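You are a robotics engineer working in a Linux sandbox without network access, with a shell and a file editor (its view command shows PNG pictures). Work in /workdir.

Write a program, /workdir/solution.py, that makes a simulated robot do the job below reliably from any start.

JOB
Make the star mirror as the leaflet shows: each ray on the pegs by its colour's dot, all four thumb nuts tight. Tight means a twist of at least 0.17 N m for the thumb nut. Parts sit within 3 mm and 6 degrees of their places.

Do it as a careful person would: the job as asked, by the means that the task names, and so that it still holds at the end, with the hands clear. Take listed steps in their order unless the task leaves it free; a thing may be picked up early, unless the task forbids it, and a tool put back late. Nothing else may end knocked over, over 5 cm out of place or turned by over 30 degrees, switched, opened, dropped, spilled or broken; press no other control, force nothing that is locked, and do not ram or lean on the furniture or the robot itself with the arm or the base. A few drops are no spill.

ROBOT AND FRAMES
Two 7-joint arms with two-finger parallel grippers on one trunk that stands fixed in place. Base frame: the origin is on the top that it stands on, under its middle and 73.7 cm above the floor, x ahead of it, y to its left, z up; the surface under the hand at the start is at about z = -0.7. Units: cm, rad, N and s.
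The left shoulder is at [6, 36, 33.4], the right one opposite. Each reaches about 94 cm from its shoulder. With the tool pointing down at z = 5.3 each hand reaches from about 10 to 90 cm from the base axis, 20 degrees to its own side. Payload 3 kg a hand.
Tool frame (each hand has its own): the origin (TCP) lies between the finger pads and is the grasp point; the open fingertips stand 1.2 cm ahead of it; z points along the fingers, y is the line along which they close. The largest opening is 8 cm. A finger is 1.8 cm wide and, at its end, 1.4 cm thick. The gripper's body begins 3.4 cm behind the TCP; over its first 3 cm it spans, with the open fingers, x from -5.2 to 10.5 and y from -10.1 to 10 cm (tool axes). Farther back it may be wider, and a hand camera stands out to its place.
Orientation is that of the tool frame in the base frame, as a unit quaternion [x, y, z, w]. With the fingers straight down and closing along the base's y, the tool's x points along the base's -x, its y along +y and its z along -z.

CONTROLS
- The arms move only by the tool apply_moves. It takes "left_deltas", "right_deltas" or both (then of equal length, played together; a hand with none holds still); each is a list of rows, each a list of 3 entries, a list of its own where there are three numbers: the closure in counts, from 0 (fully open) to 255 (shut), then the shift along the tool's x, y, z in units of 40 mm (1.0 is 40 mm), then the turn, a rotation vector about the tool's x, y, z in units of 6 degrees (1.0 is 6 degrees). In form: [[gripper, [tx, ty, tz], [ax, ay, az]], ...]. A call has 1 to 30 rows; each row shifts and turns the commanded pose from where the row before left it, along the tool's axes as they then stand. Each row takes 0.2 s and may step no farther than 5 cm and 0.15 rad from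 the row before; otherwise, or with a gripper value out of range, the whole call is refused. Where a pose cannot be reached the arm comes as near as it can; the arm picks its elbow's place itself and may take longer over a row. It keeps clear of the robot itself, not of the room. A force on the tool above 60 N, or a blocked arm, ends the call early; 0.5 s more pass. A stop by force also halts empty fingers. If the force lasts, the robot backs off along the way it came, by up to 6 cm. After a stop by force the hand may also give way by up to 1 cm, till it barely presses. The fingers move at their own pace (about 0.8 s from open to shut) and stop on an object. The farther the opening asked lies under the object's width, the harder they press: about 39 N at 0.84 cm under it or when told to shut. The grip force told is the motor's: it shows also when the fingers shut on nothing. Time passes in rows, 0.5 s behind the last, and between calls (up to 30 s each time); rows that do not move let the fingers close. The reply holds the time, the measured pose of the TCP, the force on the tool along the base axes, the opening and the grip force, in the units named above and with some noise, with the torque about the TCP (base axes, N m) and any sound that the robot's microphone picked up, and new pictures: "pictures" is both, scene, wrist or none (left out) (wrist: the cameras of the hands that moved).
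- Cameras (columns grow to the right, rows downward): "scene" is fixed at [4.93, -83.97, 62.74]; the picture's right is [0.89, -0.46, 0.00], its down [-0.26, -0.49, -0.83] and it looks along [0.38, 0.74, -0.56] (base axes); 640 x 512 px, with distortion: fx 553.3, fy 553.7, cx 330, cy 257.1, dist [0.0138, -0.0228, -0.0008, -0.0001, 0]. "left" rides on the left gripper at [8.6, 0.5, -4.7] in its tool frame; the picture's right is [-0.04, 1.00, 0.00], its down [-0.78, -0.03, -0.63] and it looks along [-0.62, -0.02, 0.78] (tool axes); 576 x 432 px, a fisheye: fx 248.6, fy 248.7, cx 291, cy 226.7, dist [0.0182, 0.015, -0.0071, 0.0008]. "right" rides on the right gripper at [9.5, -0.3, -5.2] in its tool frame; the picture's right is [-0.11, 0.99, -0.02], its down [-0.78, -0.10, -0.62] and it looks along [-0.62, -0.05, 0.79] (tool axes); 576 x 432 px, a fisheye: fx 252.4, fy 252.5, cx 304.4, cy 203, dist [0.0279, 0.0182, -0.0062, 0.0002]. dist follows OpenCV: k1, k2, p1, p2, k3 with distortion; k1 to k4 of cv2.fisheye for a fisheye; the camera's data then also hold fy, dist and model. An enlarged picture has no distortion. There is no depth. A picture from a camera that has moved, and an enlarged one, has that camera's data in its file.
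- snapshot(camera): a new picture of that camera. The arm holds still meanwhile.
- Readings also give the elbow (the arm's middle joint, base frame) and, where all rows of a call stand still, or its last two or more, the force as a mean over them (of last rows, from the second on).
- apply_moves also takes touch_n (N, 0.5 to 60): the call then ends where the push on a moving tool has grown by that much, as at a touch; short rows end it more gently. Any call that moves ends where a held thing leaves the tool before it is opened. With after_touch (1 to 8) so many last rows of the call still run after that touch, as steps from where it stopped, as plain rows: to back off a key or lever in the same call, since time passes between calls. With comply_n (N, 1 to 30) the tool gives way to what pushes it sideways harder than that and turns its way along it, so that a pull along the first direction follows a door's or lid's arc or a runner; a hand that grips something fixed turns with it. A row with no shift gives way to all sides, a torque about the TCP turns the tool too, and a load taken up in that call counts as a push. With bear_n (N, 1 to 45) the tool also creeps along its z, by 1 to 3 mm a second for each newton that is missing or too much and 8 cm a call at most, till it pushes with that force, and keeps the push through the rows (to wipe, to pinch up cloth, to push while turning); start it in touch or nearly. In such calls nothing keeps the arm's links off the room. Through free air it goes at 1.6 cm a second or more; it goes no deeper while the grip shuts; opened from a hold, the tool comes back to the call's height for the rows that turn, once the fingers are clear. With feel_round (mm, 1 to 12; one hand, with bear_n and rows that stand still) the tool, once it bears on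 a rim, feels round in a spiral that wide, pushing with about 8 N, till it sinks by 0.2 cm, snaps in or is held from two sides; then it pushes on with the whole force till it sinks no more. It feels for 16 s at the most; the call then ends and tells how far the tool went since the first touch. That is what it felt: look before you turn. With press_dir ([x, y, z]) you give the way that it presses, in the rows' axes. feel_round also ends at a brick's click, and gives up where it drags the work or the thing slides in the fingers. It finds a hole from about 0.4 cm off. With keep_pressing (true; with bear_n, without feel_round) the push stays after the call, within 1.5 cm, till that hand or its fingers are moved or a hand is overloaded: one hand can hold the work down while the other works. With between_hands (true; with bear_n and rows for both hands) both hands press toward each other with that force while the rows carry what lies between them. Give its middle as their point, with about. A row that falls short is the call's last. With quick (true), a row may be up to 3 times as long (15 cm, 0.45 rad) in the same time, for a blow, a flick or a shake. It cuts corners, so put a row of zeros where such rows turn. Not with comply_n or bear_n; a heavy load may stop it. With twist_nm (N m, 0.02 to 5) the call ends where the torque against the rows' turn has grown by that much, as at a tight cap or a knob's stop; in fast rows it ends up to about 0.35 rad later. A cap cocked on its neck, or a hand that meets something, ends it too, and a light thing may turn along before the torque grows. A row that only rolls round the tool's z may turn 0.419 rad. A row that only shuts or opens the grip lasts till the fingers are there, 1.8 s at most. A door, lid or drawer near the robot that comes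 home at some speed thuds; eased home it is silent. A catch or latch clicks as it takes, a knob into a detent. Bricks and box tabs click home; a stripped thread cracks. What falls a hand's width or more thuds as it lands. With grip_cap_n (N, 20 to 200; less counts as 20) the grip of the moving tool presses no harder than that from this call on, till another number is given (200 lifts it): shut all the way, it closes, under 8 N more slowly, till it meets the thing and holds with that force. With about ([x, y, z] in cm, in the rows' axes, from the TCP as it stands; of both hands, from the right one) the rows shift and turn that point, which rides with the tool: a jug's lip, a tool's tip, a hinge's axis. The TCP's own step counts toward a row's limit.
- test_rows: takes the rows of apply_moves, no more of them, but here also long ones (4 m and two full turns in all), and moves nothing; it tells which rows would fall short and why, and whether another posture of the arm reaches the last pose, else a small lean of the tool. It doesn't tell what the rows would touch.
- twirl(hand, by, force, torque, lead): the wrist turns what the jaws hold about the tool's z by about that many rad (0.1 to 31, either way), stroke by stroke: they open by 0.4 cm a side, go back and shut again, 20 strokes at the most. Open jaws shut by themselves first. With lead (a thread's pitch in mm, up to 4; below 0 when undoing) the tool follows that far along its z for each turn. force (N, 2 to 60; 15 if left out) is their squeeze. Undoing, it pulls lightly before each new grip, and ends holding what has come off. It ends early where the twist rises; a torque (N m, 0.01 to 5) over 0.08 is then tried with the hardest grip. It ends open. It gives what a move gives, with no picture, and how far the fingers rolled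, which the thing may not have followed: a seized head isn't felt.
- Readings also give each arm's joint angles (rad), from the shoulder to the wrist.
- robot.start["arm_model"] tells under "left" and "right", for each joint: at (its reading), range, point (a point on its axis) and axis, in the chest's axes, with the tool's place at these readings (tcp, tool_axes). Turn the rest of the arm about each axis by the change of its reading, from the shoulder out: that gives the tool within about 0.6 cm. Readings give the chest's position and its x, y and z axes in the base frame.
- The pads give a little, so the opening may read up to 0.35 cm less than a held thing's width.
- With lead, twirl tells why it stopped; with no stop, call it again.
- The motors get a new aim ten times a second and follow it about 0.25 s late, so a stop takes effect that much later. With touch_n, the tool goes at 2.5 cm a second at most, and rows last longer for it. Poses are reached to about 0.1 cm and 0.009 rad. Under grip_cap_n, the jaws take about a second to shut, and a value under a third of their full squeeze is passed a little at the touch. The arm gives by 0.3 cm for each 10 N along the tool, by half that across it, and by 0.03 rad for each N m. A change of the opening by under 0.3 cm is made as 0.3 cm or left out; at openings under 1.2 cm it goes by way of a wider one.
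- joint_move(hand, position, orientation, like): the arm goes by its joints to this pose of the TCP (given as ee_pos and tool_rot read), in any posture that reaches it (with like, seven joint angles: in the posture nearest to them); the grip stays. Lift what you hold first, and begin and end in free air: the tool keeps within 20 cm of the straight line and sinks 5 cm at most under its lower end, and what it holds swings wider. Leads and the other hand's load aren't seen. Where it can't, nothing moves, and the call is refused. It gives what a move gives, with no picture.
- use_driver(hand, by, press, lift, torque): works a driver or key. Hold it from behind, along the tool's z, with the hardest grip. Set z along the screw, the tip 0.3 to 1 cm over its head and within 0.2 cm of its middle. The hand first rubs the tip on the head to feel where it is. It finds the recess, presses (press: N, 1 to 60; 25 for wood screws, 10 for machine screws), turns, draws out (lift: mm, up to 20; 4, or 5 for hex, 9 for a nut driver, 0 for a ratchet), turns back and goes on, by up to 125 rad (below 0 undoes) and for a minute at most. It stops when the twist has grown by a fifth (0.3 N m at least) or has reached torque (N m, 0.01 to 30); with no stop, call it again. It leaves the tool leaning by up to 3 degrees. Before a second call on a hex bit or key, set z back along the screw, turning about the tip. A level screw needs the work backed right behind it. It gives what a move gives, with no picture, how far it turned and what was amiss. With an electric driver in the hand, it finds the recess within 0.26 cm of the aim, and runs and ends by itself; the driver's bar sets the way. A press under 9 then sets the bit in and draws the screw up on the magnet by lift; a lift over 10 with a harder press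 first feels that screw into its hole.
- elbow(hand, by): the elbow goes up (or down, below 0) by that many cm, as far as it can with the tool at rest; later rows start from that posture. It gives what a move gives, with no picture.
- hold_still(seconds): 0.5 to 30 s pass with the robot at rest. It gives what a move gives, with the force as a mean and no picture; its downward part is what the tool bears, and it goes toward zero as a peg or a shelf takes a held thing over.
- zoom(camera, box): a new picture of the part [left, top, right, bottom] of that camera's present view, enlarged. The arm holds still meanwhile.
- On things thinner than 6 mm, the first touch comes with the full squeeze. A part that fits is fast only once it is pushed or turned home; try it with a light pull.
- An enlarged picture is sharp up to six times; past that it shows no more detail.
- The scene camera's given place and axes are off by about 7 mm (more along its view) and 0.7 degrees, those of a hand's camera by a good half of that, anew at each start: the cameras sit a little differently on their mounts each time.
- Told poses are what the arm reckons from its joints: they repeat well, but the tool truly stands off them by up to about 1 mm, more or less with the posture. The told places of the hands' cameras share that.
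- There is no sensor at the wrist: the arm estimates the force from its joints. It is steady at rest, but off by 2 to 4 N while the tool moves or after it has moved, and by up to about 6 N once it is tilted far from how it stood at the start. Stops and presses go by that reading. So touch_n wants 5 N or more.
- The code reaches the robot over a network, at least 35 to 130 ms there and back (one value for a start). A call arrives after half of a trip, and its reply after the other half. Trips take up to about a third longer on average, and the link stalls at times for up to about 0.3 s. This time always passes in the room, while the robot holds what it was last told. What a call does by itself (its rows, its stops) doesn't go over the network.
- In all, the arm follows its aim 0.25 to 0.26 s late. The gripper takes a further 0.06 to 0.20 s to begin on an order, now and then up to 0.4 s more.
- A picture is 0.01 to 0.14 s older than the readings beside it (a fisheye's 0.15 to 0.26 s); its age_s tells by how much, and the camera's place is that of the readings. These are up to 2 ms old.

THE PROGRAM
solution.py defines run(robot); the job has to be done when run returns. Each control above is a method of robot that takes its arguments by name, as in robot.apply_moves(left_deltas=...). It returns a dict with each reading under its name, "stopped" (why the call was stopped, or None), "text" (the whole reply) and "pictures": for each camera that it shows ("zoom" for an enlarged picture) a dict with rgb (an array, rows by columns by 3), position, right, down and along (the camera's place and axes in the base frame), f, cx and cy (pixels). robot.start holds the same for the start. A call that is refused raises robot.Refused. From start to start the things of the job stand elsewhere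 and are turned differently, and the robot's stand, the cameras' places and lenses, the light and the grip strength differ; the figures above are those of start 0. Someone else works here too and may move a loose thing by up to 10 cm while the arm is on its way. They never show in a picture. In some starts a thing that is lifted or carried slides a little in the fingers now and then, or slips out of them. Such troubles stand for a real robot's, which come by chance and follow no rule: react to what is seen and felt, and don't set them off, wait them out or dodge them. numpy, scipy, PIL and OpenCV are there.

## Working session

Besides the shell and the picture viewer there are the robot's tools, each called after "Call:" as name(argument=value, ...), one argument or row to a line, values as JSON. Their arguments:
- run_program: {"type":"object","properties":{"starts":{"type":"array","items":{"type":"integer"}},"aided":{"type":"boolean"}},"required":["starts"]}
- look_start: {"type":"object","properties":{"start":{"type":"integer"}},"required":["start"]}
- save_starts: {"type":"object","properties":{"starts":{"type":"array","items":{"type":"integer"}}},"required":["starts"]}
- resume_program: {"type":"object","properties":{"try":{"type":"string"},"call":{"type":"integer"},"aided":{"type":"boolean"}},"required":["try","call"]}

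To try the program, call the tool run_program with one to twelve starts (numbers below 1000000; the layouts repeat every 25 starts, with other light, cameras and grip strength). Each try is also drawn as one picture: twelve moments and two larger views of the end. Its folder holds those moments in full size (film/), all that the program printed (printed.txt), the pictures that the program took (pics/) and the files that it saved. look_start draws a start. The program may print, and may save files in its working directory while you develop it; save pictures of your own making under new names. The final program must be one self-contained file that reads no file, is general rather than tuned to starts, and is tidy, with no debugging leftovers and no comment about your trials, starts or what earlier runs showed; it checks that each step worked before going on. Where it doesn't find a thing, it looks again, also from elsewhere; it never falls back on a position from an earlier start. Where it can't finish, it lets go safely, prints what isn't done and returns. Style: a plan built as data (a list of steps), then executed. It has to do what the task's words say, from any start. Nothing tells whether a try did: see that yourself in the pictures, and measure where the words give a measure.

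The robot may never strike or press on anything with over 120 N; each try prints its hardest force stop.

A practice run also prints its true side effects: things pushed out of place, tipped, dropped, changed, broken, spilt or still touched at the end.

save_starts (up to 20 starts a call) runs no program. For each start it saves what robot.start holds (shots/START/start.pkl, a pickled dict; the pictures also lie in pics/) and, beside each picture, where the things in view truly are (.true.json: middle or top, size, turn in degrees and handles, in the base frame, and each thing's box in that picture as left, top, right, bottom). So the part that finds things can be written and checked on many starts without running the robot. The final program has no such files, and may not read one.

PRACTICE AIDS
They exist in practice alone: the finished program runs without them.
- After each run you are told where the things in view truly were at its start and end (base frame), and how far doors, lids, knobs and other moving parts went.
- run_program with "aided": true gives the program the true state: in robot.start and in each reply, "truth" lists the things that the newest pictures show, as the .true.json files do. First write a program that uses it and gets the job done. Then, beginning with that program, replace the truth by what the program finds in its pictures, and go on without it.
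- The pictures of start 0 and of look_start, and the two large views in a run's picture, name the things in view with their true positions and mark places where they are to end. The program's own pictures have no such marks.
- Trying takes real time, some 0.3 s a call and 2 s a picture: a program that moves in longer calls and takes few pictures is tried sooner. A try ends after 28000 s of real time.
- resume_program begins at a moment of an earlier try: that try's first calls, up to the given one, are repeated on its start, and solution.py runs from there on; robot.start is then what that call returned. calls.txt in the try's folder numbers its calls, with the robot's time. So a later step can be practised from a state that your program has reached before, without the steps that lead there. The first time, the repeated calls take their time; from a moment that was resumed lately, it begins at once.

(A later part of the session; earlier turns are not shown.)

```bash
cd /workdir && sed -n 420,900p solution.py
```

```text
        whole = gap(start, goal)
        count = int(max(norm(whole[:3]) / step, norm(whole[3:]) / 0.1)) + 1
        marks = [start @ nudge(whole * k / count) for k in range(count + 1)]
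        steps = [gap(a, b) for a, b in zip(marks, marks[1:])]
        return [[self.closure[hand], (s[:3] / 4).tolist(), (s[3:] / (6 * DEG)).tolist()] for s in steps]

    def slide(self, hand, goal, step=1.5, touch=None):
        """Moves the tool in a straight line. With touch (N), tells whether it met something."""
        start, rows = self.aim[hand], self.rows(hand, goal, step)
        options = {"touch_n": touch} if touch else {}
        for k in range(0, len(rows), 30):
            stopped = self.call("apply_moves", **{hand + "_deltas": rows[k:k + 30]}, **options)["stopped"]
            if stopped:
                whole, done = gap(start, goal), gap(start, self.tool(hand))
                self.aim[hand] = start @ nudge(whole * (done @ whole) / (whole @ whole + 1e-9))
                if touch and "as was asked" in stopped:
                    return True
                raise Trouble(stopped)
        short = norm(gap(goal, self.tool(hand))[:3]) > (1.0 if touch else 0.5)
        self.aim[hand] = self.tool(hand) if short else goal
        if short:
            raise Trouble(f"the {hand} arm fell short of {np.round(goal[:3, 3], 1)}")
        return False

    def settle(self, hand, goal):
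        """Brings the tool as near to a pose in free air as the motors' steps allow.

        Returns the pose that had to be commanded for that.
        """
        self.slide(hand, goal)
        for _ in range(4):
            miss = goal[:3, 3] - self.tool(hand)[:3, 3]
            far = np.abs(miss) > (0.055, 0.055, 0.1)
            if not far.any():
                break
            self.slide(hand, shifted(self.aim[hand], far * (miss - 0.025 * np.sign(miss))))
        return self.aim[hand]

    def roll(self, hand, angle):
        """Turns the tool about its own axis."""
        count = int(abs(angle) / 0.4) + 1
        row = [self.closure[hand], STILL, [0.0, 0.0, angle / count / (6 * DEG)]]
        stopped = self.call("apply_moves", **{hand + "_deltas": [row] * count})["stopped"]
        self.aim[hand] = self.aim[hand] @ flat((0, 0, 0), angle)
        if stopped or norm(gap(self.aim[hand], self.tool(hand))[3:]) > 0.1:
            self.aim[hand] = self.tool(hand)
            raise Trouble(stopped or f"the {hand} wrist can turn no farther")

    def wait(self, hand, **options):
        self.call("apply_moves", **{hand + "_deltas": [[self.closure[hand], STILL, STILL]]}, **options)

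    def rest(self, hand):
        """Lets the arm come to rest, since a picture is a little older than the readings."""
        if not self.rested:
            self.wait(hand)

    def open_to(self, hand, width, **options):
        closure = int(round(np.clip(255 * (1 - width / 8), 0, 255)))
        if closure != self.closure[hand] or abs(self.width(hand) - width) > 0.2:
            self.closure[hand] = closure
            self.wait(hand, **options)

    def park(self, shift=(0, 0, 0)):
        """Takes each hand up on its own side, with its camera facing the table.

        As long as the room is unknown, an arm that is stretched out first draws back low, toward its base.
        """
        middle = 0 if self.room is None else self.room[1, 3]
        for hand in sorted(HANDS, key=lambda hand: SIDE[hand] * (self.tool(hand)[1, 3] - middle)):
            side, reach = SIDE[hand], (self.tool(hand)[:3, 3] - self.arms[hand].shoulder) * (1, 1, 0)
            if self.room is None and norm(reach) > 44:
                self.slide(hand, shifted(self.aim[hand], 43 * unit(reach) - reach), 3)
            places = (LOOKOUTS + shift + (0, max(0, side * middle - 8), 0)) * (1, side, 1)
            if norm(places - self.tool(hand)[:3, 3]).min() > 1 or self.clearance(hand, self.joints(hand))[0] < -0.5:
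                self.travel(hand, *([pointing_down(place, 0, 20 * DEG)] for place in places))

    def rise(self, hand, height):
        """Lifts the fingers and their load straight up to a height, if they are under it."""
        lack = height - self.lowest(hand, self.joints(hand))[0]
        if lack > 0.3:
            self.slide(hand, shifted(self.aim[hand], lack * UP))


# ---------------------------------------------------------------- shapes

def disc(radius, centre=(0, 0)):
    return lambda p: norm(p - centre[:2]) - radius


def stick(start, end, radius):
    start, run = np.array(start, float), np.subtract(end, start)
    return lambda p: norm(p - start - np.clip((p - start) @ run / (run @ run), 0, 1)[..., None] * run) - radius


def polygon(sides, radius):
    """A regular polygon with a corner on the x axis."""
    pitch = 2 * np.pi / sides
    return lambda p: (norm(p) * np.cos(np.arctan2(p[..., 1], p[..., 0]) % pitch - pitch / 2)
                      - radius * np.cos(pitch / 2))


def beyond(x, side):
    return lambda p: side * (x - p[..., 0])


def joined(*outlines):
    return lambda p: np.minimum.reduce([outline(p) for outline in outlines])


def without(outline, *cuts):
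    return lambda p: np.maximum.reduce([outline(p)] + [-cut(p) for cut in cuts])


def trace(outline, low, high, spacing):
    """Points on an outline (a signed distance function) and their outward normals."""
    def slope(p):
        return unit(np.stack([outline(p + d) - outline(p - d) for d in 1e-4 * np.eye(2)], -1))

    axes = [np.arange(a - spacing, b + spacing, spacing) for a, b in zip(low, high)]
    points = np.stack(np.meshgrid(*axes), -1).reshape(-1, 2)
    points = points[np.abs(outline(points)) < spacing / 2]
    points -= outline(points)[:, None] * slope(points)
    normals = slope(points)
    along = 0.03 * normals[:, ::-1] * (1, -1)
    smooth = np.abs([outline(points + along), outline(points - along)]).max(0) < 0.005
    return points[smooth], normals[smooth]


def box_span(starts, ways, low, high):
    """Where rays enter and leave a box."""
    ways = np.where(np.abs(ways) < 1e-9, 1e-9, ways)
    a, b = (low - starts) / ways, (high - starts) / ways
    return np.maximum(np.minimum(a, b).max(-1), 0), np.maximum(a, b).min(-1)


class Shape:
    """A solid made of flat layers (bottom, top, outline), with marks (outlines) on its top.

    Only the first traced layers have edges. A side seen flatter than glancing (rad) just mirrors the ground.
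    """

    def __init__(self, low, high, layers, marks=(), spacing=0.12, traced=None, glancing=-1.0):
        self.glancing = glancing
        self.low = np.array([*low, min(layer[0] for layer in layers)])
        self.high = np.array([*high, max(layer[1] for layer in layers)])
        self.cell = max(self.high[0] - self.low[0], 3) / 1100
        grid = np.stack(np.meshgrid(*[np.arange(a, b + self.cell, self.cell) for a, b in zip(low, high)],
                                    indexing="ij"), -1)
        self.under, self.over = np.full(grid.shape[:2], np.inf), np.full(grid.shape[:2], -np.inf)
        for bottom, top, outline in layers:
            inside = outline(grid) < 0
            self.under[inside] = np.minimum(self.under[inside], bottom)
            self.over[inside] = np.maximum(self.over[inside], top)
        edges = []
        for bottom, top, outline in layers[:traced]:
            points, normals = (np.pad(x, ((0, 0), (0, 1))) for x in trace(outline, low, high, spacing))
            for z, side in ((top, 1), (bottom, -1)):
                at, across = points + z * UP, 0.025 * (normals - side * UP)
                sharp = ~self.holds(at + across) & ~self.holds(at - across)
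                edges.append(np.c_[at, normals, np.full((len(at), 2), (side, 0))][sharp])
        for outline in marks:
            points, normals = (np.pad(x, ((0, 0), (0, 1))) for x in trace(outline, low, high, spacing))
            edges.append(np.c_[points + self.high[2] * UP, normals, np.ones((len(points), 2))])
        edges = np.concatenate(edges)
        self.points, self.normals, self.sides, self.marked = edges[:, :3], edges[:, 3:6], edges[:, 6], edges[:, 7] > 0

    def scaled(self, by):
        other = copy.copy(self)
        for name in ("low", "high", "cell", "under", "over", "points"):
            setattr(other, name, getattr(self, name) * by)
        return other

    @property
    def middle(self):
        return (self.low + self.high) / 2

    @property
    def radius(self):
        return (self.high[0] - self.low[0]) / 2

    def cells(self, points):
        index = np.rint((points[..., :2] - self.low[:2]) / self.cell).astype(int)
        return tuple(np.moveaxis(np.clip(index, 0, np.array(self.over.shape) - 1), -1, 0))

    def holds(self, points):
        cells = self.cells(points)
        return (self.under[cells] < points[..., 2]) & (points[..., 2] < self.over[cells])

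    def stops(self, starts, ways, length=np.inf):
        """Which rays run into the solid."""
        enter, leave = box_span(starts, ways, self.low, self.high)
        leave = np.minimum(leave, length)
        hit = enter < leave
        steps = enter[hit, None] + (leave - enter)[hit, None] * np.linspace(0.05, 1, 24) ** 1.5
        hit[hit] = self.holds(starts[hit, None] + steps[..., None] * ways[hit, None]).any(1)
        return hit

    def face(self):
        """Points spread over the upper side."""
        i, j = (60 * k for k in np.nonzero(self.over[::60, ::60] > -np.inf))
        return np.c_[self.low[0] + i * self.cell, self.low[1] + j * self.cell, self.over[i, j] + 0.01]

    def facing(self, eye):
        """The edge points that an eye sees, their normals, points just outside them, and their fades.

        A fade is 1 where the solid's colour ends at the edge, -1 where it begins, else 0.
        """
        beside = self.points + 1.5 * self.cell * (self.normals + self.sides[:, None] * UP)
        ways = eye - beside
        clear = ~self.stops(beside, ways) & ((self.sides > 0) | ((unit(ways) * self.normals).sum(1) > self.glancing))
        rim = ((ways * self.normals).sum(1) > 0) != (ways[:, 2] * self.sides > 0)
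        rim &= ~self.stops(beside, -ways)
        return self.points[clear], self.normals[clear], beside[clear], np.where(self.marked, -1, rim)[clear]


# ---------------------------------------------------------------- the kit
# Nominal sizes; the kit's true scale is measured on the backboard.

STUD_CIRCLE, STUD_HEIGHT, PEG_HEIGHT = 4.4, 2.1, 0.9
RAY_SEAT, RAY_HOLE, STRAP_PEG, RAY_DOT, STRAP_DOT = 7.4, 0.8, 9.0, 9.5, 10.2
PLY, RING_HEIGHT, MIRROR_HEIGHT, NUT_HEIGHT, BOARD_HEIGHT = 0.38, 0.6, 1.62, 1.3, 0.9
ROUND = 3600
RAY_ANGLES = (np.arange(8) + 0.5) * np.pi / 4
STUD_ANGLES = np.arange(4) * np.pi / 2


def board_shape():
    """The backboard's face is at height 0 and its x axis points at the brown dot."""
    dots = joined(disc(0.395, (STRAP_DOT, 0)), *[disc(0.44, p) for p in polar(RAY_DOT, RAY_ANGLES)])
    return Shape((-11.5, -11.5), (11.5, 11.5), [(-BOARD_HEIGHT, 0, polygon(8, 11.368))],
                 [dots, without(disc(2.708), disc(2.585))], spacing=0.22)


def pins_shape():
    """The studs and pegs that stand on the backboard."""
    studs = [disc(0.3, p) for p in polar(STUD_CIRCLE, STUD_ANGLES)]
    pegs = [disc(0.25, p) for by in (-RAY_HOLE, RAY_HOLE) for p in polar(RAY_SEAT + by, RAY_ANGLES)]
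    pegs.append(disc(0.25, (STRAP_PEG, 0)))
    return Shape((-10, -10), (10, 10), [(0, STUD_HEIGHT, joined(*studs)), (0, PEG_HEIGHT, joined(*pegs))])


def ray_shape():
    """The origin is between the two holes and the fork points along x."""
    stem = stick((-3.84, 0), (6.15, 0), 0.666)
    fork = joined(*[stick((1.3, 0), (5.59, y), 0.666) for y in (-2.468, 2.468)])
    return Shape((-4.6, -3.25), (6.9, 3.25),
                 [(0, PLY / 2, without(stem, disc(0.25, (-RAY_HOLE, 0)), disc(0.25, (RAY_HOLE, 0)))),
                  (PLY / 2, PLY, joined(without(stem, beyond(-1.45, 1)), without(fork, beyond(1.45, -1))))])


def strap_shape():
    """The origin is at the middle hole and the eye points along x."""
    body = joined(stick((-4.646, 0), (3.9, 0), 0.554), disc(1.2, (3.9, 0)))
    return Shape((-5.3, -1.3), (5.2, 1.3),
                 [(0, PLY, without(body, disc(0.595, (3.9, 0)), disc(0.25), disc(0.295, (-4.6, 0))))])


def ring_shape():
    holes = [disc(0.3, p) for p in polar(STUD_CIRCLE, STUD_ANGLES)]
    return Shape((-5.9, -5.9), (5.9, 5.9), [(0, RING_HEIGHT, without(disc(5.8), disc(2.395), *holes))])


def mirror_shape():
    return Shape((-2.8, -2.8), (2.8, 2.8),
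                 [(0, PLY, disc(2.7)), (PLY, MIRROR_HEIGHT, disc(2.1)), (PLY, 1.3, disc(2.3))], [disc(2.04)], traced=1)


def nut_shape():
    return Shape((-1.3, -1.3), (1.3, 1.3),
                 [(0.4, NUT_HEIGHT, without(polygon(12, 1.252), disc(0.281))), (0, 0.45, disc(0.6))],
                 spacing=0.07, traced=1, glancing=0.35)


@dataclass
class Grip:
    """A way to hold a part, in the part's frame."""
    place: tuple            # between the fingertips
    yaw: float
    width: float
    highest: float          # the fingertips hold the part up to this height
    cost: float = 0.0

    def tool(self, scale, lean=0.0):
        """The tool's pose that brings the lowest edge of the fingertips to the place."""
        sine, cosine = abs(np.sin(lean)), np.cos(lean)
        back, up = max(0, TIP * sine - FINGER_WIDTH / 2 * cosine), TIP * cosine + FINGER_WIDTH / 2 * sine
        return pointing_down(np.multiply(self.place, scale) + polar(back, self.yaw, up), self.yaw, lean)


def both_ways(place, yaw, *rest):
    return [Grip(place, yaw + turn, *rest) for turn in (0, np.pi)]


@dataclass(eq=False)
class Kind:
    name: str
    colour: str
    shape: Shape
    folds: int              # how many times it looks the same in a full turn
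    grips: list = ()
    caught: float = 0.0     # within this height over its seat, the pegs or studs are through its holes
    count: int = 1
    glossy: bool = False    # glare may hide its colour
    tipping: float = 0.0    # it may be set down on its rim, tilted by this share of the hand's lean

    def scaled(self, by):
        return replace(self, shape=self.shape.scaled(by))


def make_kit():
    ray = ray_shape()
    ray_grips = (both_ways((0.25, 0, -0.25), 0, 1.33, 0.06) + both_ways((-1.85, 0, -0.2), 0, 1.33, 0.18, 2)
                 + both_ways((5.5, 0, -0.05), 0, 6.27, 0.22, 5))
    strap_grips = (both_ways((-0.5, 0, -0.2), 0, 1.11, 0.18) + both_ways((1.5, 0, -0.05), 0, 1.11, 0.18, 4)
                   + both_ways((3.9, 0, -0.05), 0, 2.4, 0.18, 5))
    ring_grips = both_ways(polar(4.0, np.pi / 4, 0.05), -np.pi / 4, 3.55, 0.3)
    kinds = [Kind("backboard", "white", board_shape(), 8),
             Kind("pink ray", "pink", ray, 1, ray_grips, 0.55, count=4),
             Kind("teal ray", "teal", ray, 1, ray_grips, 0.55, count=4),
             Kind("hanger strap", "brown", strap_shape(), 1, strap_grips, 0.55),
             Kind("clamp ring", "yellow", ring_shape(), 4, ring_grips, 1.5),
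             Kind("mirror", "yellow", mirror_shape(), ROUND, [Grip((0, 0, 0.55), 0, 4.6, 1.0)], 0.25,
                  glossy=True, tipping=0.25),
             Kind("thumb nut", "yellow", nut_shape(), 12, [Grip((0, 0, 0.55), np.pi / 12, 2.42, 1.05)], 1.0,
                  count=4, glossy=True)]
    return {kind.name: kind for kind in kinds}


# ---------------------------------------------------------------- seeing

HUES = {"pink": (336, 22), "teal": (186, 26), "brown": (22, 16), "yellow": (43, 19)}


class View:
    """A hand camera's picture, with the poses of the camera and of the tool that carries it."""

    def __init__(self, picture, camera, width):
        self.rgb = picture["rgb"].astype(np.float32)
        self.focal = np.array([picture["f"], picture.get("fy", picture["f"])])
        self.centre = np.array([picture["cx"], picture["cy"]]) - 0.5
        self.fisheye = picture.get("dist")
        self.camera, self.width = camera, width
        self.tool = camera.told(picture) @ inverse(camera.told_mount)
        self.soft = cv2.GaussianBlur(self.rgb, (0, 0), 0.7)
        self.tints = {}

    @property
    def frame(self):
        return self.tool @ self.camera.mount

    def pixels(self, seen):
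        """Pixels of points given in the camera's axes."""
        if self.fisheye is None:
            return self.centre + self.focal * seen[..., :2] / np.maximum(seen[..., 2:], 0.1)
        angle = np.arctan2(norm(seen[..., :2]), seen[..., 2])
        angle = angle * np.polyval([*self.fisheye[::-1], 1], angle ** 2)
        return self.centre + self.focal * angle[..., None] * unit(seen[..., :2])

    def project(self, points):
        return self.pixels(apply(inverse(self.frame), points))

    def shows(self, pixels, margin=3):
        inside = ((pixels > margin) & (pixels < np.array(self.rgb.shape[1::-1]) - 1 - margin)).all(-1)
        return inside if self.fisheye is None else inside & (norm(pixels - self.centre) < 265)

    def magnification(self, point):
        """Pixels to the cm, across the line of sight."""
        return norm(self.project(point + 0.1 * self.frame[:3, 0]) - self.project(point)) / 0.1

    @staticmethod
    def sample(image, pixels):
        return cv2.remap(image, np.clip(pixels, -9, 9999).astype(np.float32), None, cv2.INTER_LINEAR,
                         borderMode=cv2.BORDER_REPLICATE)

    def tint(self, colour):
        """How strongly each pixel shows a colour, from 0 to 1."""
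        if colour not in self.tints:
            hue, depth, value = cv2.split(cv2.cvtColor(self.soft / self.camera.white + 2, cv2.COLOR_RGB2HSV))
            if colour == "white":
                self.tints[colour] = (1 - depth) * value / np.percentile(value, 98)
            else:
                middle, spread = HUES[colour]
                self.tints[colour] = depth * np.clip((spread + 8 - np.abs(wrap(hue - middle, 360))) / 8, 0, 1)
        return self.tints[colour]

    def behind_hand(self, points):
        """Which points the gripper hides."""
        starts = apply(inverse(self.tool), points)
        ways, half = self.camera.mount[:3, 3] - starts, self.width / 2
        hidden = np.less(*box_span(starts, ways, (-3.3, -10.5, -12), (3.3, 10.5, -3.2)))
        for side in ((1, 1, 1), (1, -1, 1)):
            for low, high in (((-1.0, half - 0.08, -0.9), (1.0, half + 1.6, TIP + 0.1)),
                              ((-1.2, half + 0.4, -3.4), (1.2, half + 2.9, -0.3))):
                hidden |= np.less(*box_span(starts * side, ways * side, low, high))
        return hidden

    def hides(self, points, others):
        """Which points the gripper or other things, given as (shape, frame) pairs, hide."""
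        hidden = self.behind_hand(points)
        for shape, frame in others:
            starts = apply(inverse(frame), points)
            hidden |= shape.stops(starts, apply(inverse(frame), self.frame[:3, 3]) - starts, 1)
        return hidden

    def outline(self, shape, frame, others=()):
        """The edge points of a shape that are in sight: points, pixels, normals and fades."""
        points, normals, beside, fades = shape.facing(apply(inverse(frame), self.frame[:3, 3]))
        pixels, beside = self.project(apply(frame, points)), apply(frame, beside)
        along = self.project(apply(frame, points + 0.01 * np.cross(UP, normals))) - pixels
        across = unit(along[:, ::-1] * (1, -1))
        across *= np.where((across * (self.project(beside) - pixels)).sum(1) < 0, -1, 1)[:, None]
        clear = self.shows(pixels) & ~self.hides(beside, others)
        return points[clear], pixels[clear], across[clear], fades[clear]

    def edges(self, kind, frame, reach, others=()):
        """Pairs a thing's edge points with the picture's edges up to reach (cm) beside them."""
        points, pixels, across, fades = self.outline(kind.shape, frame, others)
        if not len(points):
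            return Edges(self, points, pixels, across, np.zeros(0))
        span = np.clip(reach * self.magnification(apply(frame, kind.shape.middle)), 2.5, 40)
        offsets = np.arange(-np.ceil(span) - 3, np.ceil(span) + 3.1, 0.5)
        line = pixels[:, None] + offsets[:, None] * across[:, None]
        along = (across[:, ::-1] * (1, -1))[:, None]
        profile = np.mean([self.sample(self.soft, line + k * along) for k in (-2, -1, 0, 1, 2)], 0)
        slope = norm(np.roll(profile, -2, 1) - np.roll(profile, 2, 1))
        strength = slope ** 2 / (slope ** 2 + (4 + 0.06 * profile.max(-1)) ** 2)
        tint = self.sample(self.tint(kind.colour), line)
        fading = fades[:, None] * (np.roll(tint, 5, 1) - np.roll(tint, -5, 1)) / 0.15
        strength *= np.where(fades[:, None], np.clip(fading, 0.45 if kind.glossy else 0.3, 1), 0.8)
        before, after = np.roll(slope, 1, 1), np.roll(slope, -1, 1)
        strength *= (slope > before) & (slope >= after) & (np.abs(offsets) <= span)
        pick = np.arange(len(points)), np.argmax(strength * np.exp(-(offsets / span) ** 2), 1)
        fine = 0.25 * (after - before)[pick] / np.maximum((2 * slope - before - after)[pick], 1e-6)
        found = pixels + (offsets[pick[1]] + np.clip(fine, -0.3, 0.3))[:, None] * across
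        return Edges(self, points, found, across, np.where(strength[pick] > 0.12, strength[pick], 0))


@dataclass
class Edges:
    view: View
    points: np.ndarray
    pixels: np.ndarray
    across: np.ndarray
    weights: np.ndarray

    def misses(self, seen_as):
        """How many pixels each edge is off, for a pose of the thing in the camera's axes."""
        return ((self.view.pixels(apply(seen_as, self.points)) - self.pixels) * self.across).sum(1)


class Camera:
    """A hand camera, whose told mount and colour cast are corrected on the backboard."""

    def __init__(self, picture, tool):
        self.told_mount = inverse(tool) @ self.told(picture)
        self.mount = self.told_mount
        self.white = np.ones(3, np.float32)
        self.lens = View(picture, self, 0)

    @staticmethod
    def told(picture):
        axes = np.array([picture["right"], picture["down"], picture["along"]]).T
        return pose(picture["position"], Rotation.from_matrix(axes).as_matrix())


# ---------------------------------------------------------------- finding things

SURE = 0.8                                          # a score that needs no second guess
SPECK = 8                                           # pixels; a thing of a smaller radius cannot be made out
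LYING = np.array([2, 2, 0.3, 0.02, 0.02, 0.5])      # how far a pose may be off: shifts and turns
LOOSE = np.array([2, 2, 1.0, 0.3, 0.3, 0.5])


class Chart:
    """A view redrawn as a flat map of a plane, for matching outlines at every place at once."""

    def __init__(self, view, plane, half, cell):
        self.view, self.plane, self.cell = view, plane, cell
        self.half = np.ceil(np.broadcast_to(half, 2) / cell).astype(int)
        x, y = np.meshgrid(*[np.arange(-n, n + 1) * cell for n in self.half])
        self.points = apply(plane, np.stack([x, y, 0 * x], -1))
```

```bash
cd /workdir && sed -n 900,1290p solution.py
```

```text
        self.points = apply(plane, np.stack([x, y, 0 * x], -1))
        self.pixels = view.project(self.points)
        self.open = view.shows(self.pixels) & ~view.behind_hand(self.points)
        self.blur = max(0.4 * cell * view.magnification(plane[:3, 3]), 0.3)
        rgb = self.draw(view.soft)
        gx, gy = (cv2.Sobel(rgb, -1, *order) / 4 for order in ((1, 0), (0, 1)))
        energy = (gx * gx + gy * gy).sum(-1)
        strength = self.open / (energy + (4 + 0.08 * rgb.max(-1)) ** 2)
        field = np.stack([(gx * gx - gy * gy).sum(-1), 2 * (gx * gy).sum(-1)], -1) * strength[..., None]
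        self.grain = cv2.GaussianBlur(field.astype(np.float32), (0, 0), 0.6)

    def draw(self, image):
        return self.view.sample(cv2.GaussianBlur(image, (0, 0), self.blur), self.pixels)

    def sweep(self, image, spots, values):
        """Sums values times the image at spots (cm), for every shift of the spots."""
        spots = np.rint(spots / self.cell).astype(int)
        size = np.abs(spots).max(0)
        stamp = np.zeros((*(2 * size[::-1] + 1), values.shape[1]), np.float32)
        np.add.at(stamp, tuple((spots + size).T[::-1]), values)
        return sum(cv2.filter2D(image[..., k], -1, stamp[..., k], borderType=cv2.BORDER_CONSTANT)
                   for k in range(values.shape[1])) / len(spots)

    def matches(self, kind, frames, count, allowed, apart=0.0):
        """The best places for a thing turned like one of the frames: (score, frame) pairs."""
        shape, eye = kind.shape, apply(inverse(self.plane), self.view.frame[:3, 3])
        face = shape.face()
        tint = self.draw(self.view.tint(kind.colour))
        rise = np.stack([cv2.Sobel(tint, -1, *order) / 4 for order in ((1, 0), (0, 1))], -1)
        rise *= (self.open / np.hypot(norm(rise), 0.1))[..., None]
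        tint = (np.minimum(tint / 0.35, 1) * self.open)[..., None]
        found, wanted = [], allowed(self.points)
        for frame in frames:
            def onto(points):
                points = apply(inverse(self.plane) @ frame, points)
                return (points - points[:, 2:] * (eye - points) / (eye - points)[:, 2:])[:, :2]

            points, normals, _, fades = shape.facing(apply(inverse(frame), self.view.frame[:3, 3]))
            spots = onto(points)
            x, y = unit(onto(points + 0.01 * np.cross(UP, normals)) - spots).T
            score = 0.6 * (self.sweep(self.grain, spots, np.c_[y * y - x * x, -2 * x * y])
                           + np.maximum(self.sweep(rise, spots, np.c_[-y * fades, x * fades]), 0))
            if not kind.glossy:
                score *= self.sweep(tint, onto(face), np.ones((len(face), 1)))
            peaks = wanted & (score > 0.12) & (score == cv2.dilate(score, np.ones((7, 7))))
            for place, value in zip(self.points[peaks], score[peaks]):
                found.append((value, place, frame))
        best = []
        for value, place, frame in sorted(found, key=lambda f: -f[0]):
            if len(best) < count and all(norm(place - taken) >= apart for _, taken, _ in best):
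                best.append((value, place, frame))
        return [(value, shifted(frame, place - self.plane[:3, 3])) for value, place, frame in best]


@dataclass
class Sighting:
    frame: np.ndarray
    score: float            # the share of its outline in sight that the picture confirms


def solve(misses, trust, start, spread, slack):
    """The unknowns that best bring edges onto their matches, heedless of those over slack pixels off."""
    unknowns = np.array(start)
    for _ in range(2):
        off = misses(unknowns)
        rates = np.stack([(misses(unknowns + step) - off) / 1e-4 for step in 1e-4 * np.eye(len(start))], 1)
        step = np.zeros(len(start))
        for _ in range(6):
            weighed = rates.T * trust / (slack ** 2 + (off + rates @ step) ** 2)
            step = -np.linalg.solve(weighed @ rates + np.diag(spread ** -2), weighed @ off + unknowns / spread ** 2)
        unknowns += step
    return unknowns


def fit(kind, frame, view, spread, reaches, others=()):
    """Moves a thing's outline onto the edges in a view."""
    pivot = pose(kind.shape.middle)
    start, six = frame @ pivot, np.zeros(6)
    eye, size = inverse(view.frame) @ start, view.magnification(start[:3, 3])
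    spread = np.r_[spread[:5], min(spread[5], 1 / kind.folds)]

    def misses(six):
        return edges.misses(eye @ nudge(six) @ inverse(pivot))

    for reach in reaches:
        edges = view.edges(kind, frame, reach, others)
        six = solve(misses, edges.weights, six, spread, max(0.7, 0.35 * reach * size))
        frame = start @ nudge(six) @ inverse(pivot)
    agree = np.sqrt(edges.weights) * (np.abs(misses(six)) < 0.7 + 0.015 * size)
    top = agree[edges.points[:, 2] > kind.shape.high[2] - 0.01]
    if top.sum() <= 0.15 * len(top) or size * kind.shape.radius < SPECK:
        return Sighting(frame, 0)
    return Sighting(frame, agree.sum() / max(len(agree), 0.15 * len(kind.shape.points)))


def colour_share(kind, frame, view, others=()):
    """How much of a thing's face shows its colour."""
    points = apply(frame, kind.shape.face())
    pixels = view.project(points)
    pixels = pixels[view.shows(pixels) & ~view.hides(points, others)]
    return (view.sample(view.tint(kind.colour), pixels[None]) > 0.2).mean() if len(pixels) else 0


def crown(kind):
    """The middle of a thing's top, in its own frame."""
    return np.array([*kind.shape.middle[:2], kind.shape.high[2]])


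def elevation(frame, camera):
    """The sine of the angle at which a camera looks down on a thing."""
    return unit(apply(inverse(frame), camera[:3, 3]))[2]


def attitudes(kind, frame, cell, yaw_range, tilt=0.0):
    """The frame turned about the thing's crown in even steps, and tilted to all sides."""
    top, step = pose(crown(kind)), 4 * cell / kind.shape.radius
    steps = round(min(yaw_range, np.pi / kind.folds) / step)
    leans = polar(tilt, np.arange(8 if tilt else 1) * np.pi / 4)
    return [frame @ top @ nudge(np.r_[0, 0, 0, lean]) @ flat((0, 0, 0), k * step) @ inverse(top)
            for lean in leans for k in range(-steps, steps + 1)]


def locate(kind, frame, view, within, yaw_range, spread=LOOSE, tilts=(), others=()):
    """Finds a thing that is within some cm and rad of a pose, or else tilted or off in depth."""
    cell = max(0.02 + 0.018 * kind.shape.radius, 1 / view.magnification(frame[:3, 3]))
    top = apply(frame, crown(kind))
    chart = Chart(view, pose(top), within + 1.3 * kind.shape.radius + kind.shape.high[2], cell)
    sight, best = unit(top - view.frame[:3, 3]), Sighting(frame, 0)

    def starts():
        guesses = [(0, 0)] + [(0, depth) for depth in (-0.7, 0.7) if tilts] + [(tilt, 0) for tilt in tilts]
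        for tilt, depth in guesses:
            frames = attitudes(kind, shifted(frame, depth * sight), cell, yaw_range, tilt)
            yield from (start for _, start in chart.matches(kind, frames, 3, lambda p: norm(p - top) < within))
            if not tilt and not depth:
                yield frame

    for start in starts():
        sighting = fit(kind, start, view, spread, cell * np.array([4, 3, 2, 1.4, 1, 0.6]), others)
        if not kind.glossy:
            sighting.score *= min(1, colour_share(kind, sighting.frame, view, others) / 0.7)
        edge_on = elevation(sighting.frame, view.frame) < min(0.25, elevation(frame, view.frame) - 0.05)
        if sighting.score > best.score and not edge_on and abs(sighting.frame[2, 3] - frame[2, 3]) < 3 * spread[2]:
            best = sighting
        if best.score > SURE:
            return best
    if kind.glossy:
        best.score += min(0.12, colour_share(kind, best.frame, view, others) / 2)
    return best


def spot(kind, view, plane, half, allowed):
    """Likely places of things of a kind that lie on a plane: (score, frame) pairs."""
    cell = 0.06 + 0.035 * kind.shape.radius
    chart = Chart(view, plane @ pose(crown(kind)), half, cell)
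    return chart.matches(kind, attitudes(kind, plane, cell, np.pi), kind.count + 2, allowed, 1.8)


# ---------------------------------------------------------------- what lies where

FOUND = 0.55        # the least score of a thing that counts as seen


@dataclass(eq=False)
class Seat:
    """Where a part belongs, on the nominal backboard."""
    kind: str
    frame: np.ndarray
    folds: int = 1          # in how many ways the hand may be turned there
    floor: float = -0.1     # the fingertips go no lower than this
    proud: float = 0.0      # the part stands this much higher until it is screwed down


@dataclass(eq=False)
class Part:
    kind: Kind
    frame: np.ndarray
    seat: Seat = None       # set once the part is seen to lie there

    @property
    def centre(self):
        return apply(self.frame, self.kind.shape.middle)

    @property
    def top(self):
        return apply(self.frame, self.kind.shape.points)[:, 2].max()


class Bench:
    """Finds the backboard and the parts with the hand cameras and keeps track of them."""

    def __init__(self, body):
        self.body = body
        self.cameras = {hand: Camera(body.now["pictures"][hand], body.tool(hand)) for hand in HANDS}
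        self.nominal = make_kit()
        self.board, self.parts = None, []
        self.rescale(0.95)

    def rescale(self, scale):
        self.scale = scale
        self.kit = {name: kind.scaled(scale) for name, kind in self.nominal.items()}

    def on_board(self, frame):
        """Turns a pose on the nominal backboard into one in the base frame."""
        return self.board @ pose(frame[:3, 3] * self.scale, frame[:3, :3])

    def solids(self, but=None):
        return [(part.kind.shape, part.frame) for part in self.parts if part is not but]

    def look(self, hand, centre=None, radius=0.0):
        """A picture by a hand's camera; with a centre, enlarged around that place."""
        body, camera = self.body, self.cameras[hand]
        body.rest(hand)
        if centre is not None:
            eye = inverse(body.tool(hand) @ camera.mount)
            seen = apply(eye, centre)
            pixels = camera.lens.pixels(seen + polar(radius, np.arange(8) * np.pi / 4))
            size = np.array(camera.lens.rgb.shape[1::-1])
            pad = np.maximum(0, 10 - np.ptp(pixels, axis=0) / 2)
            box = np.clip([pixels.min(0) - pad, pixels.max(0) + pad], 0, size - 1).astype(int)
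            if seen[2] > 0.4 * norm(seen) and np.diff(box, axis=0).min() > 12:
                picture = body.call("zoom", camera=hand, box=box.ravel().tolist())["pictures"]["zoom"]
                return View(picture, camera, body.width(hand))
        return View(body.call("snapshot", camera=hand)["pictures"][hand], camera, body.width(hand))

    def sight(self, hand, kind, frame, within, yaw_range, **options):
        """Looks closely for a part near a pose. A tilt too slight to be measured counts as none."""
        middle = kind.shape.middle
        view = self.look(hand, apply(frame, middle), 1.05 * kind.shape.radius + within)
        found = locate(kind, frame, view, within, yaw_range, **options)
        if tilt_of(found.frame) * kind.shape.radius < 0.11:
            found.frame = flat(apply(found.frame, middle), yaw_of(found.frame)) @ pose(-middle)
        return found

    def shades(self, view, image, points):
        """The mean of an image in small patches of the backboard, given by their nominal places."""
        patches = points[:, None] + polar(0.2, np.arange(6))
        return view.sample(image, view.project(apply(self.board, patches * self.scale))).mean(1)

    def find_board(self):
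        kind = self.kit["backboard"]
        for shift in LOOKOUT_SHIFTS:
            self.body.park(shift)
            spots = []
            for hand in HANDS:
                found = spot(kind, self.look(hand), pose((40, 0, 1)), (35, 60), lambda p: p[..., 0] > 10)
                spots += [(abs(frame[1, 3] - self.body.tool(hand)[1, 3]), hand, frame) for _, frame in found[:1]]
            for _, hand, frame in sorted(spots, key=lambda s: s[0]):
                view = self.look(hand, frame[:3, 3], 14)
                sighting = locate(kind, frame, view, 2, np.pi, spread=LYING * (1, 1, 10, 1, 1, 1))
                if sighting.score > FOUND:
                    self.board = sighting.frame
                    corners = np.arange(8) * np.pi / 4
                    brown = corners[self.shades(view, view.soft, polar(STRAP_DOT, corners)).sum(1).argmin()]
                    self.board = self.body.room = flat(frame[:3, 3], yaw_of(sighting.frame) + brown)
                    return
        raise Trouble("the backboard is nowhere in sight")

    def calibrate(self, hand):
        """Measures a camera's mount and colour cast, and the board's pose and scale, from several sides."""
        body, camera, kind = self.body, self.cameras[hand], self.kit["backboard"]
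        side, views, seen = SIDE[hand], [], []
        for y, z, yaw in ((5, 19, 0), (5, 10, 0), (-4, 10, 0), (0, 9, -1.2), (0, 9, 1.2), (0, 8, 0)):
            place = self.board[:3, 3] + (0, side * y, z)
            place[0] += max(0, 33 - norm(place[:2] - body.arms[hand].shoulder[:2]))
            body.travel(hand, [pointing_down(place, side * yaw)])
            view = self.look(hand, self.board[:3, 3], 9.5)
            sighting = locate(kind, self.board, view, 2.5, 0.05, tilts=(0,))
            if sighting.score > FOUND:
                views.append(view)
                seen.append(inverse(view.frame) @ sighting.frame)
        if len(views) < 5:
            raise Trouble(f"the {hand} camera does not see the backboard well")

        def costs(x):
            mount, board = camera.told_mount @ nudge(x[:6]), self.board @ flat(x[6:9], x[9])
            gaps = [gap(board, view.tool @ mount @ pose(frame[:3, 3] * (1 + x[10]), frame[:3, :3]))
                    for view, frame in zip(views, seen)]
            return np.r_[(gaps / np.repeat([0.02, 0.002], 3)).ravel(), x[:6] / np.repeat([0.5, 0.01], 3)]

        x = least_squares(costs, np.zeros(11), method="lm").x
        camera.mount, self.board = camera.told_mount @ nudge(x[:6]), self.board @ flat(x[6:9], x[9])
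        self.rescale(self.scale * (1 + x[10]))
        white = np.median([self.shades(view, view.soft, polar(3.4, RAY_ANGLES)) for view in views], (0, 1))
        camera.white = (white / white.max()).astype(np.float32)
        self.feel_height(hand)

    def feel_height(self, hand):
        """Touches the board's middle with the fingertips, which ties the camera's heights to theirs."""
        body, centre = self.body, self.board[:3, 3]
        way = body.easiest(hand, [[pointing_down(centre + (TIP + z) * UP, yaw) for z in (6, 2)] for yaw in STUD_ANGLES])
        body.open_to(hand, 0.6)
        body.travel(hand, way)
        body.slide(hand, way[1])
        if not body.slide(hand, shifted(way[1], -4 * UP), 0.2, TOUCH):
            raise Trouble("the fingers did not find the backboard")
        rise = (body.tool(hand)[2, 3] - TIP - centre[2]) * UP
        self.board = body.room = shifted(self.board, rise)
        self.cameras[hand].mount = shifted(self.cameras[hand].mount, -rise)
        body.slide(hand, way[0])

    def measure(self):
        """Finds the backboard and calibrates both cameras on it, the nearer one last."""
        body = self.body
        for hand in HANDS:
            body.rise(hand, 8)
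            body.open_to(hand, 8)
        self.find_board()
        for hand in sorted(HANDS, key=lambda hand: hand == self.near_hand()):
            body.park()
            self.calibrate(hand)

    def near_hand(self):
        return HANDS[int(self.body.room[1, 3] < 0)]

    def refresh_board(self, hand):
        """Measures the board anew, which also takes up the arm's own error in this posture."""
        kind, view = self.kit["backboard"], self.look(hand)
        spread = np.array([0.1, 0.1, 0.05, 0.0002, 0.0002, 0.01])
        sighting = max((fit(kind, self.board, view, spread, (*wide, 0.3, 0.2, 0.1), self.solids())
                        for wide in ((), (0.8, 0.5))), key=lambda s: s.score)
        if sighting.score > FOUND:
            before, self.board = self.board, flat(sighting.frame[:3, 3], yaw_of(sighting.frame))
            for part in self.parts:
                if part.seat:
                    part.frame = self.board @ inverse(before) @ part.frame

    def overlook(self):
        """Brings a camera to where it sees all of the backboard, and tells whose it is."""
        body, hand = self.body, self.near_hand()
        tool = pointing_down(body.room[:3, 3] + (3, 0, 16), 0, 20 * DEG)
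        if norm(gap(tool, body.tool(hand))) > 0.5:
            body.park()
            body.open_to(hand, 8)
            body.travel(hand, [tool])
            self.refresh_board(hand)
        return hand

    def dot_colours(self):
        view = self.look(self.overlook(), self.board[:3, 3], 11)
        pink, teal = (self.shades(view, view.tint(colour), polar(RAY_DOT, RAY_ANGLES)) for colour in ("pink", "teal"))
        if (pink > teal).sum() != 4:
            raise Trouble("the colours of the dots are not clear")
        return ["pink" if more else "teal" for more in pink > teal]

    def revisit(self, hand, part, within, yaw_range):
        """Looks at a part again and tells how far it has moved; forgets it if it is not there."""
        sighting = self.sight(hand, part.kind, part.frame, within, yaw_range, tilts=(0.3,), others=self.solids(but=part))
        if sighting.score < FOUND:
            self.parts.remove(part)
            raise Trouble(f"the {part.kind.name} is not seen where it was expected")
        moved, part.frame = norm(sighting.frame[:3, 3] - part.frame[:3, 3]), sighting.frame
        return moved

    def offsets(self, part, seat):
        """How far a part is off a seat: sideways, by its turn (at its rim), and upward (at its highest)."""
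        off, radius = inverse(self.on_board(seat.frame)) @ part.frame, part.kind.shape.radius
        return np.array([norm(off[:2, 3]), radius * abs(wrap(yaw_of(off), 2 * np.pi / part.kind.folds)),
                         off[2, 3] + radius * tilt_of(off)])

    def knows(self, kind, frame, view):
        """Whether what looks like a new part is a known one of its kind, or the eye of the strap."""
        for part in self.parts:
            if part.kind is kind or part.kind.name == "hanger strap":
                points = apply(inverse(part.frame) @ frame, kind.shape.face())
                eyes = np.broadcast_to(apply(inverse(part.frame), view.frame[:3, 3]), points.shape)
                if (part.kind.shape.stops(eyes, points - eyes).mean() > 0.45
                        or norm(part.centre - apply(frame, kind.shape.middle)) < 1.5):
                    return True
        return False

    def lacking(self, kinds):
        return [kind for kind in kinds if sum(part.kind is kind for part in self.parts) < kind.count]

    def take_stock(self):
        """Finds all the parts, the nuts last, when the strap is known."""
        _, *large, nuts = self.kit.values()
        self.survey(large)
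        self.survey([nuts])

    def survey(self, kinds):
        """Looks over the table, from several places if need be, for the parts not yet known."""
        places = [(0, -25, -0.8), (0, 25, -0.8), (0, 0, 0.4), (0, -45, -0.8), (0, 45, -0.8)]
        tiles = [*apply(self.board, places + [(-20, y, -1.5) for y in (-25, 25, -45, 45, 0)])]
        tiles += [np.array([8, y, self.board[2, 3] - 1.7]) for y in (-17, 17)]

        def allowed(points):
            """Leaves out the wall, and the leaflet with its pictures of the parts."""
            x, y, _ = np.moveaxis(apply(inverse(self.board), points), -1, 0)
            return x < np.where(np.abs(y) < 27, 17, 24)
```

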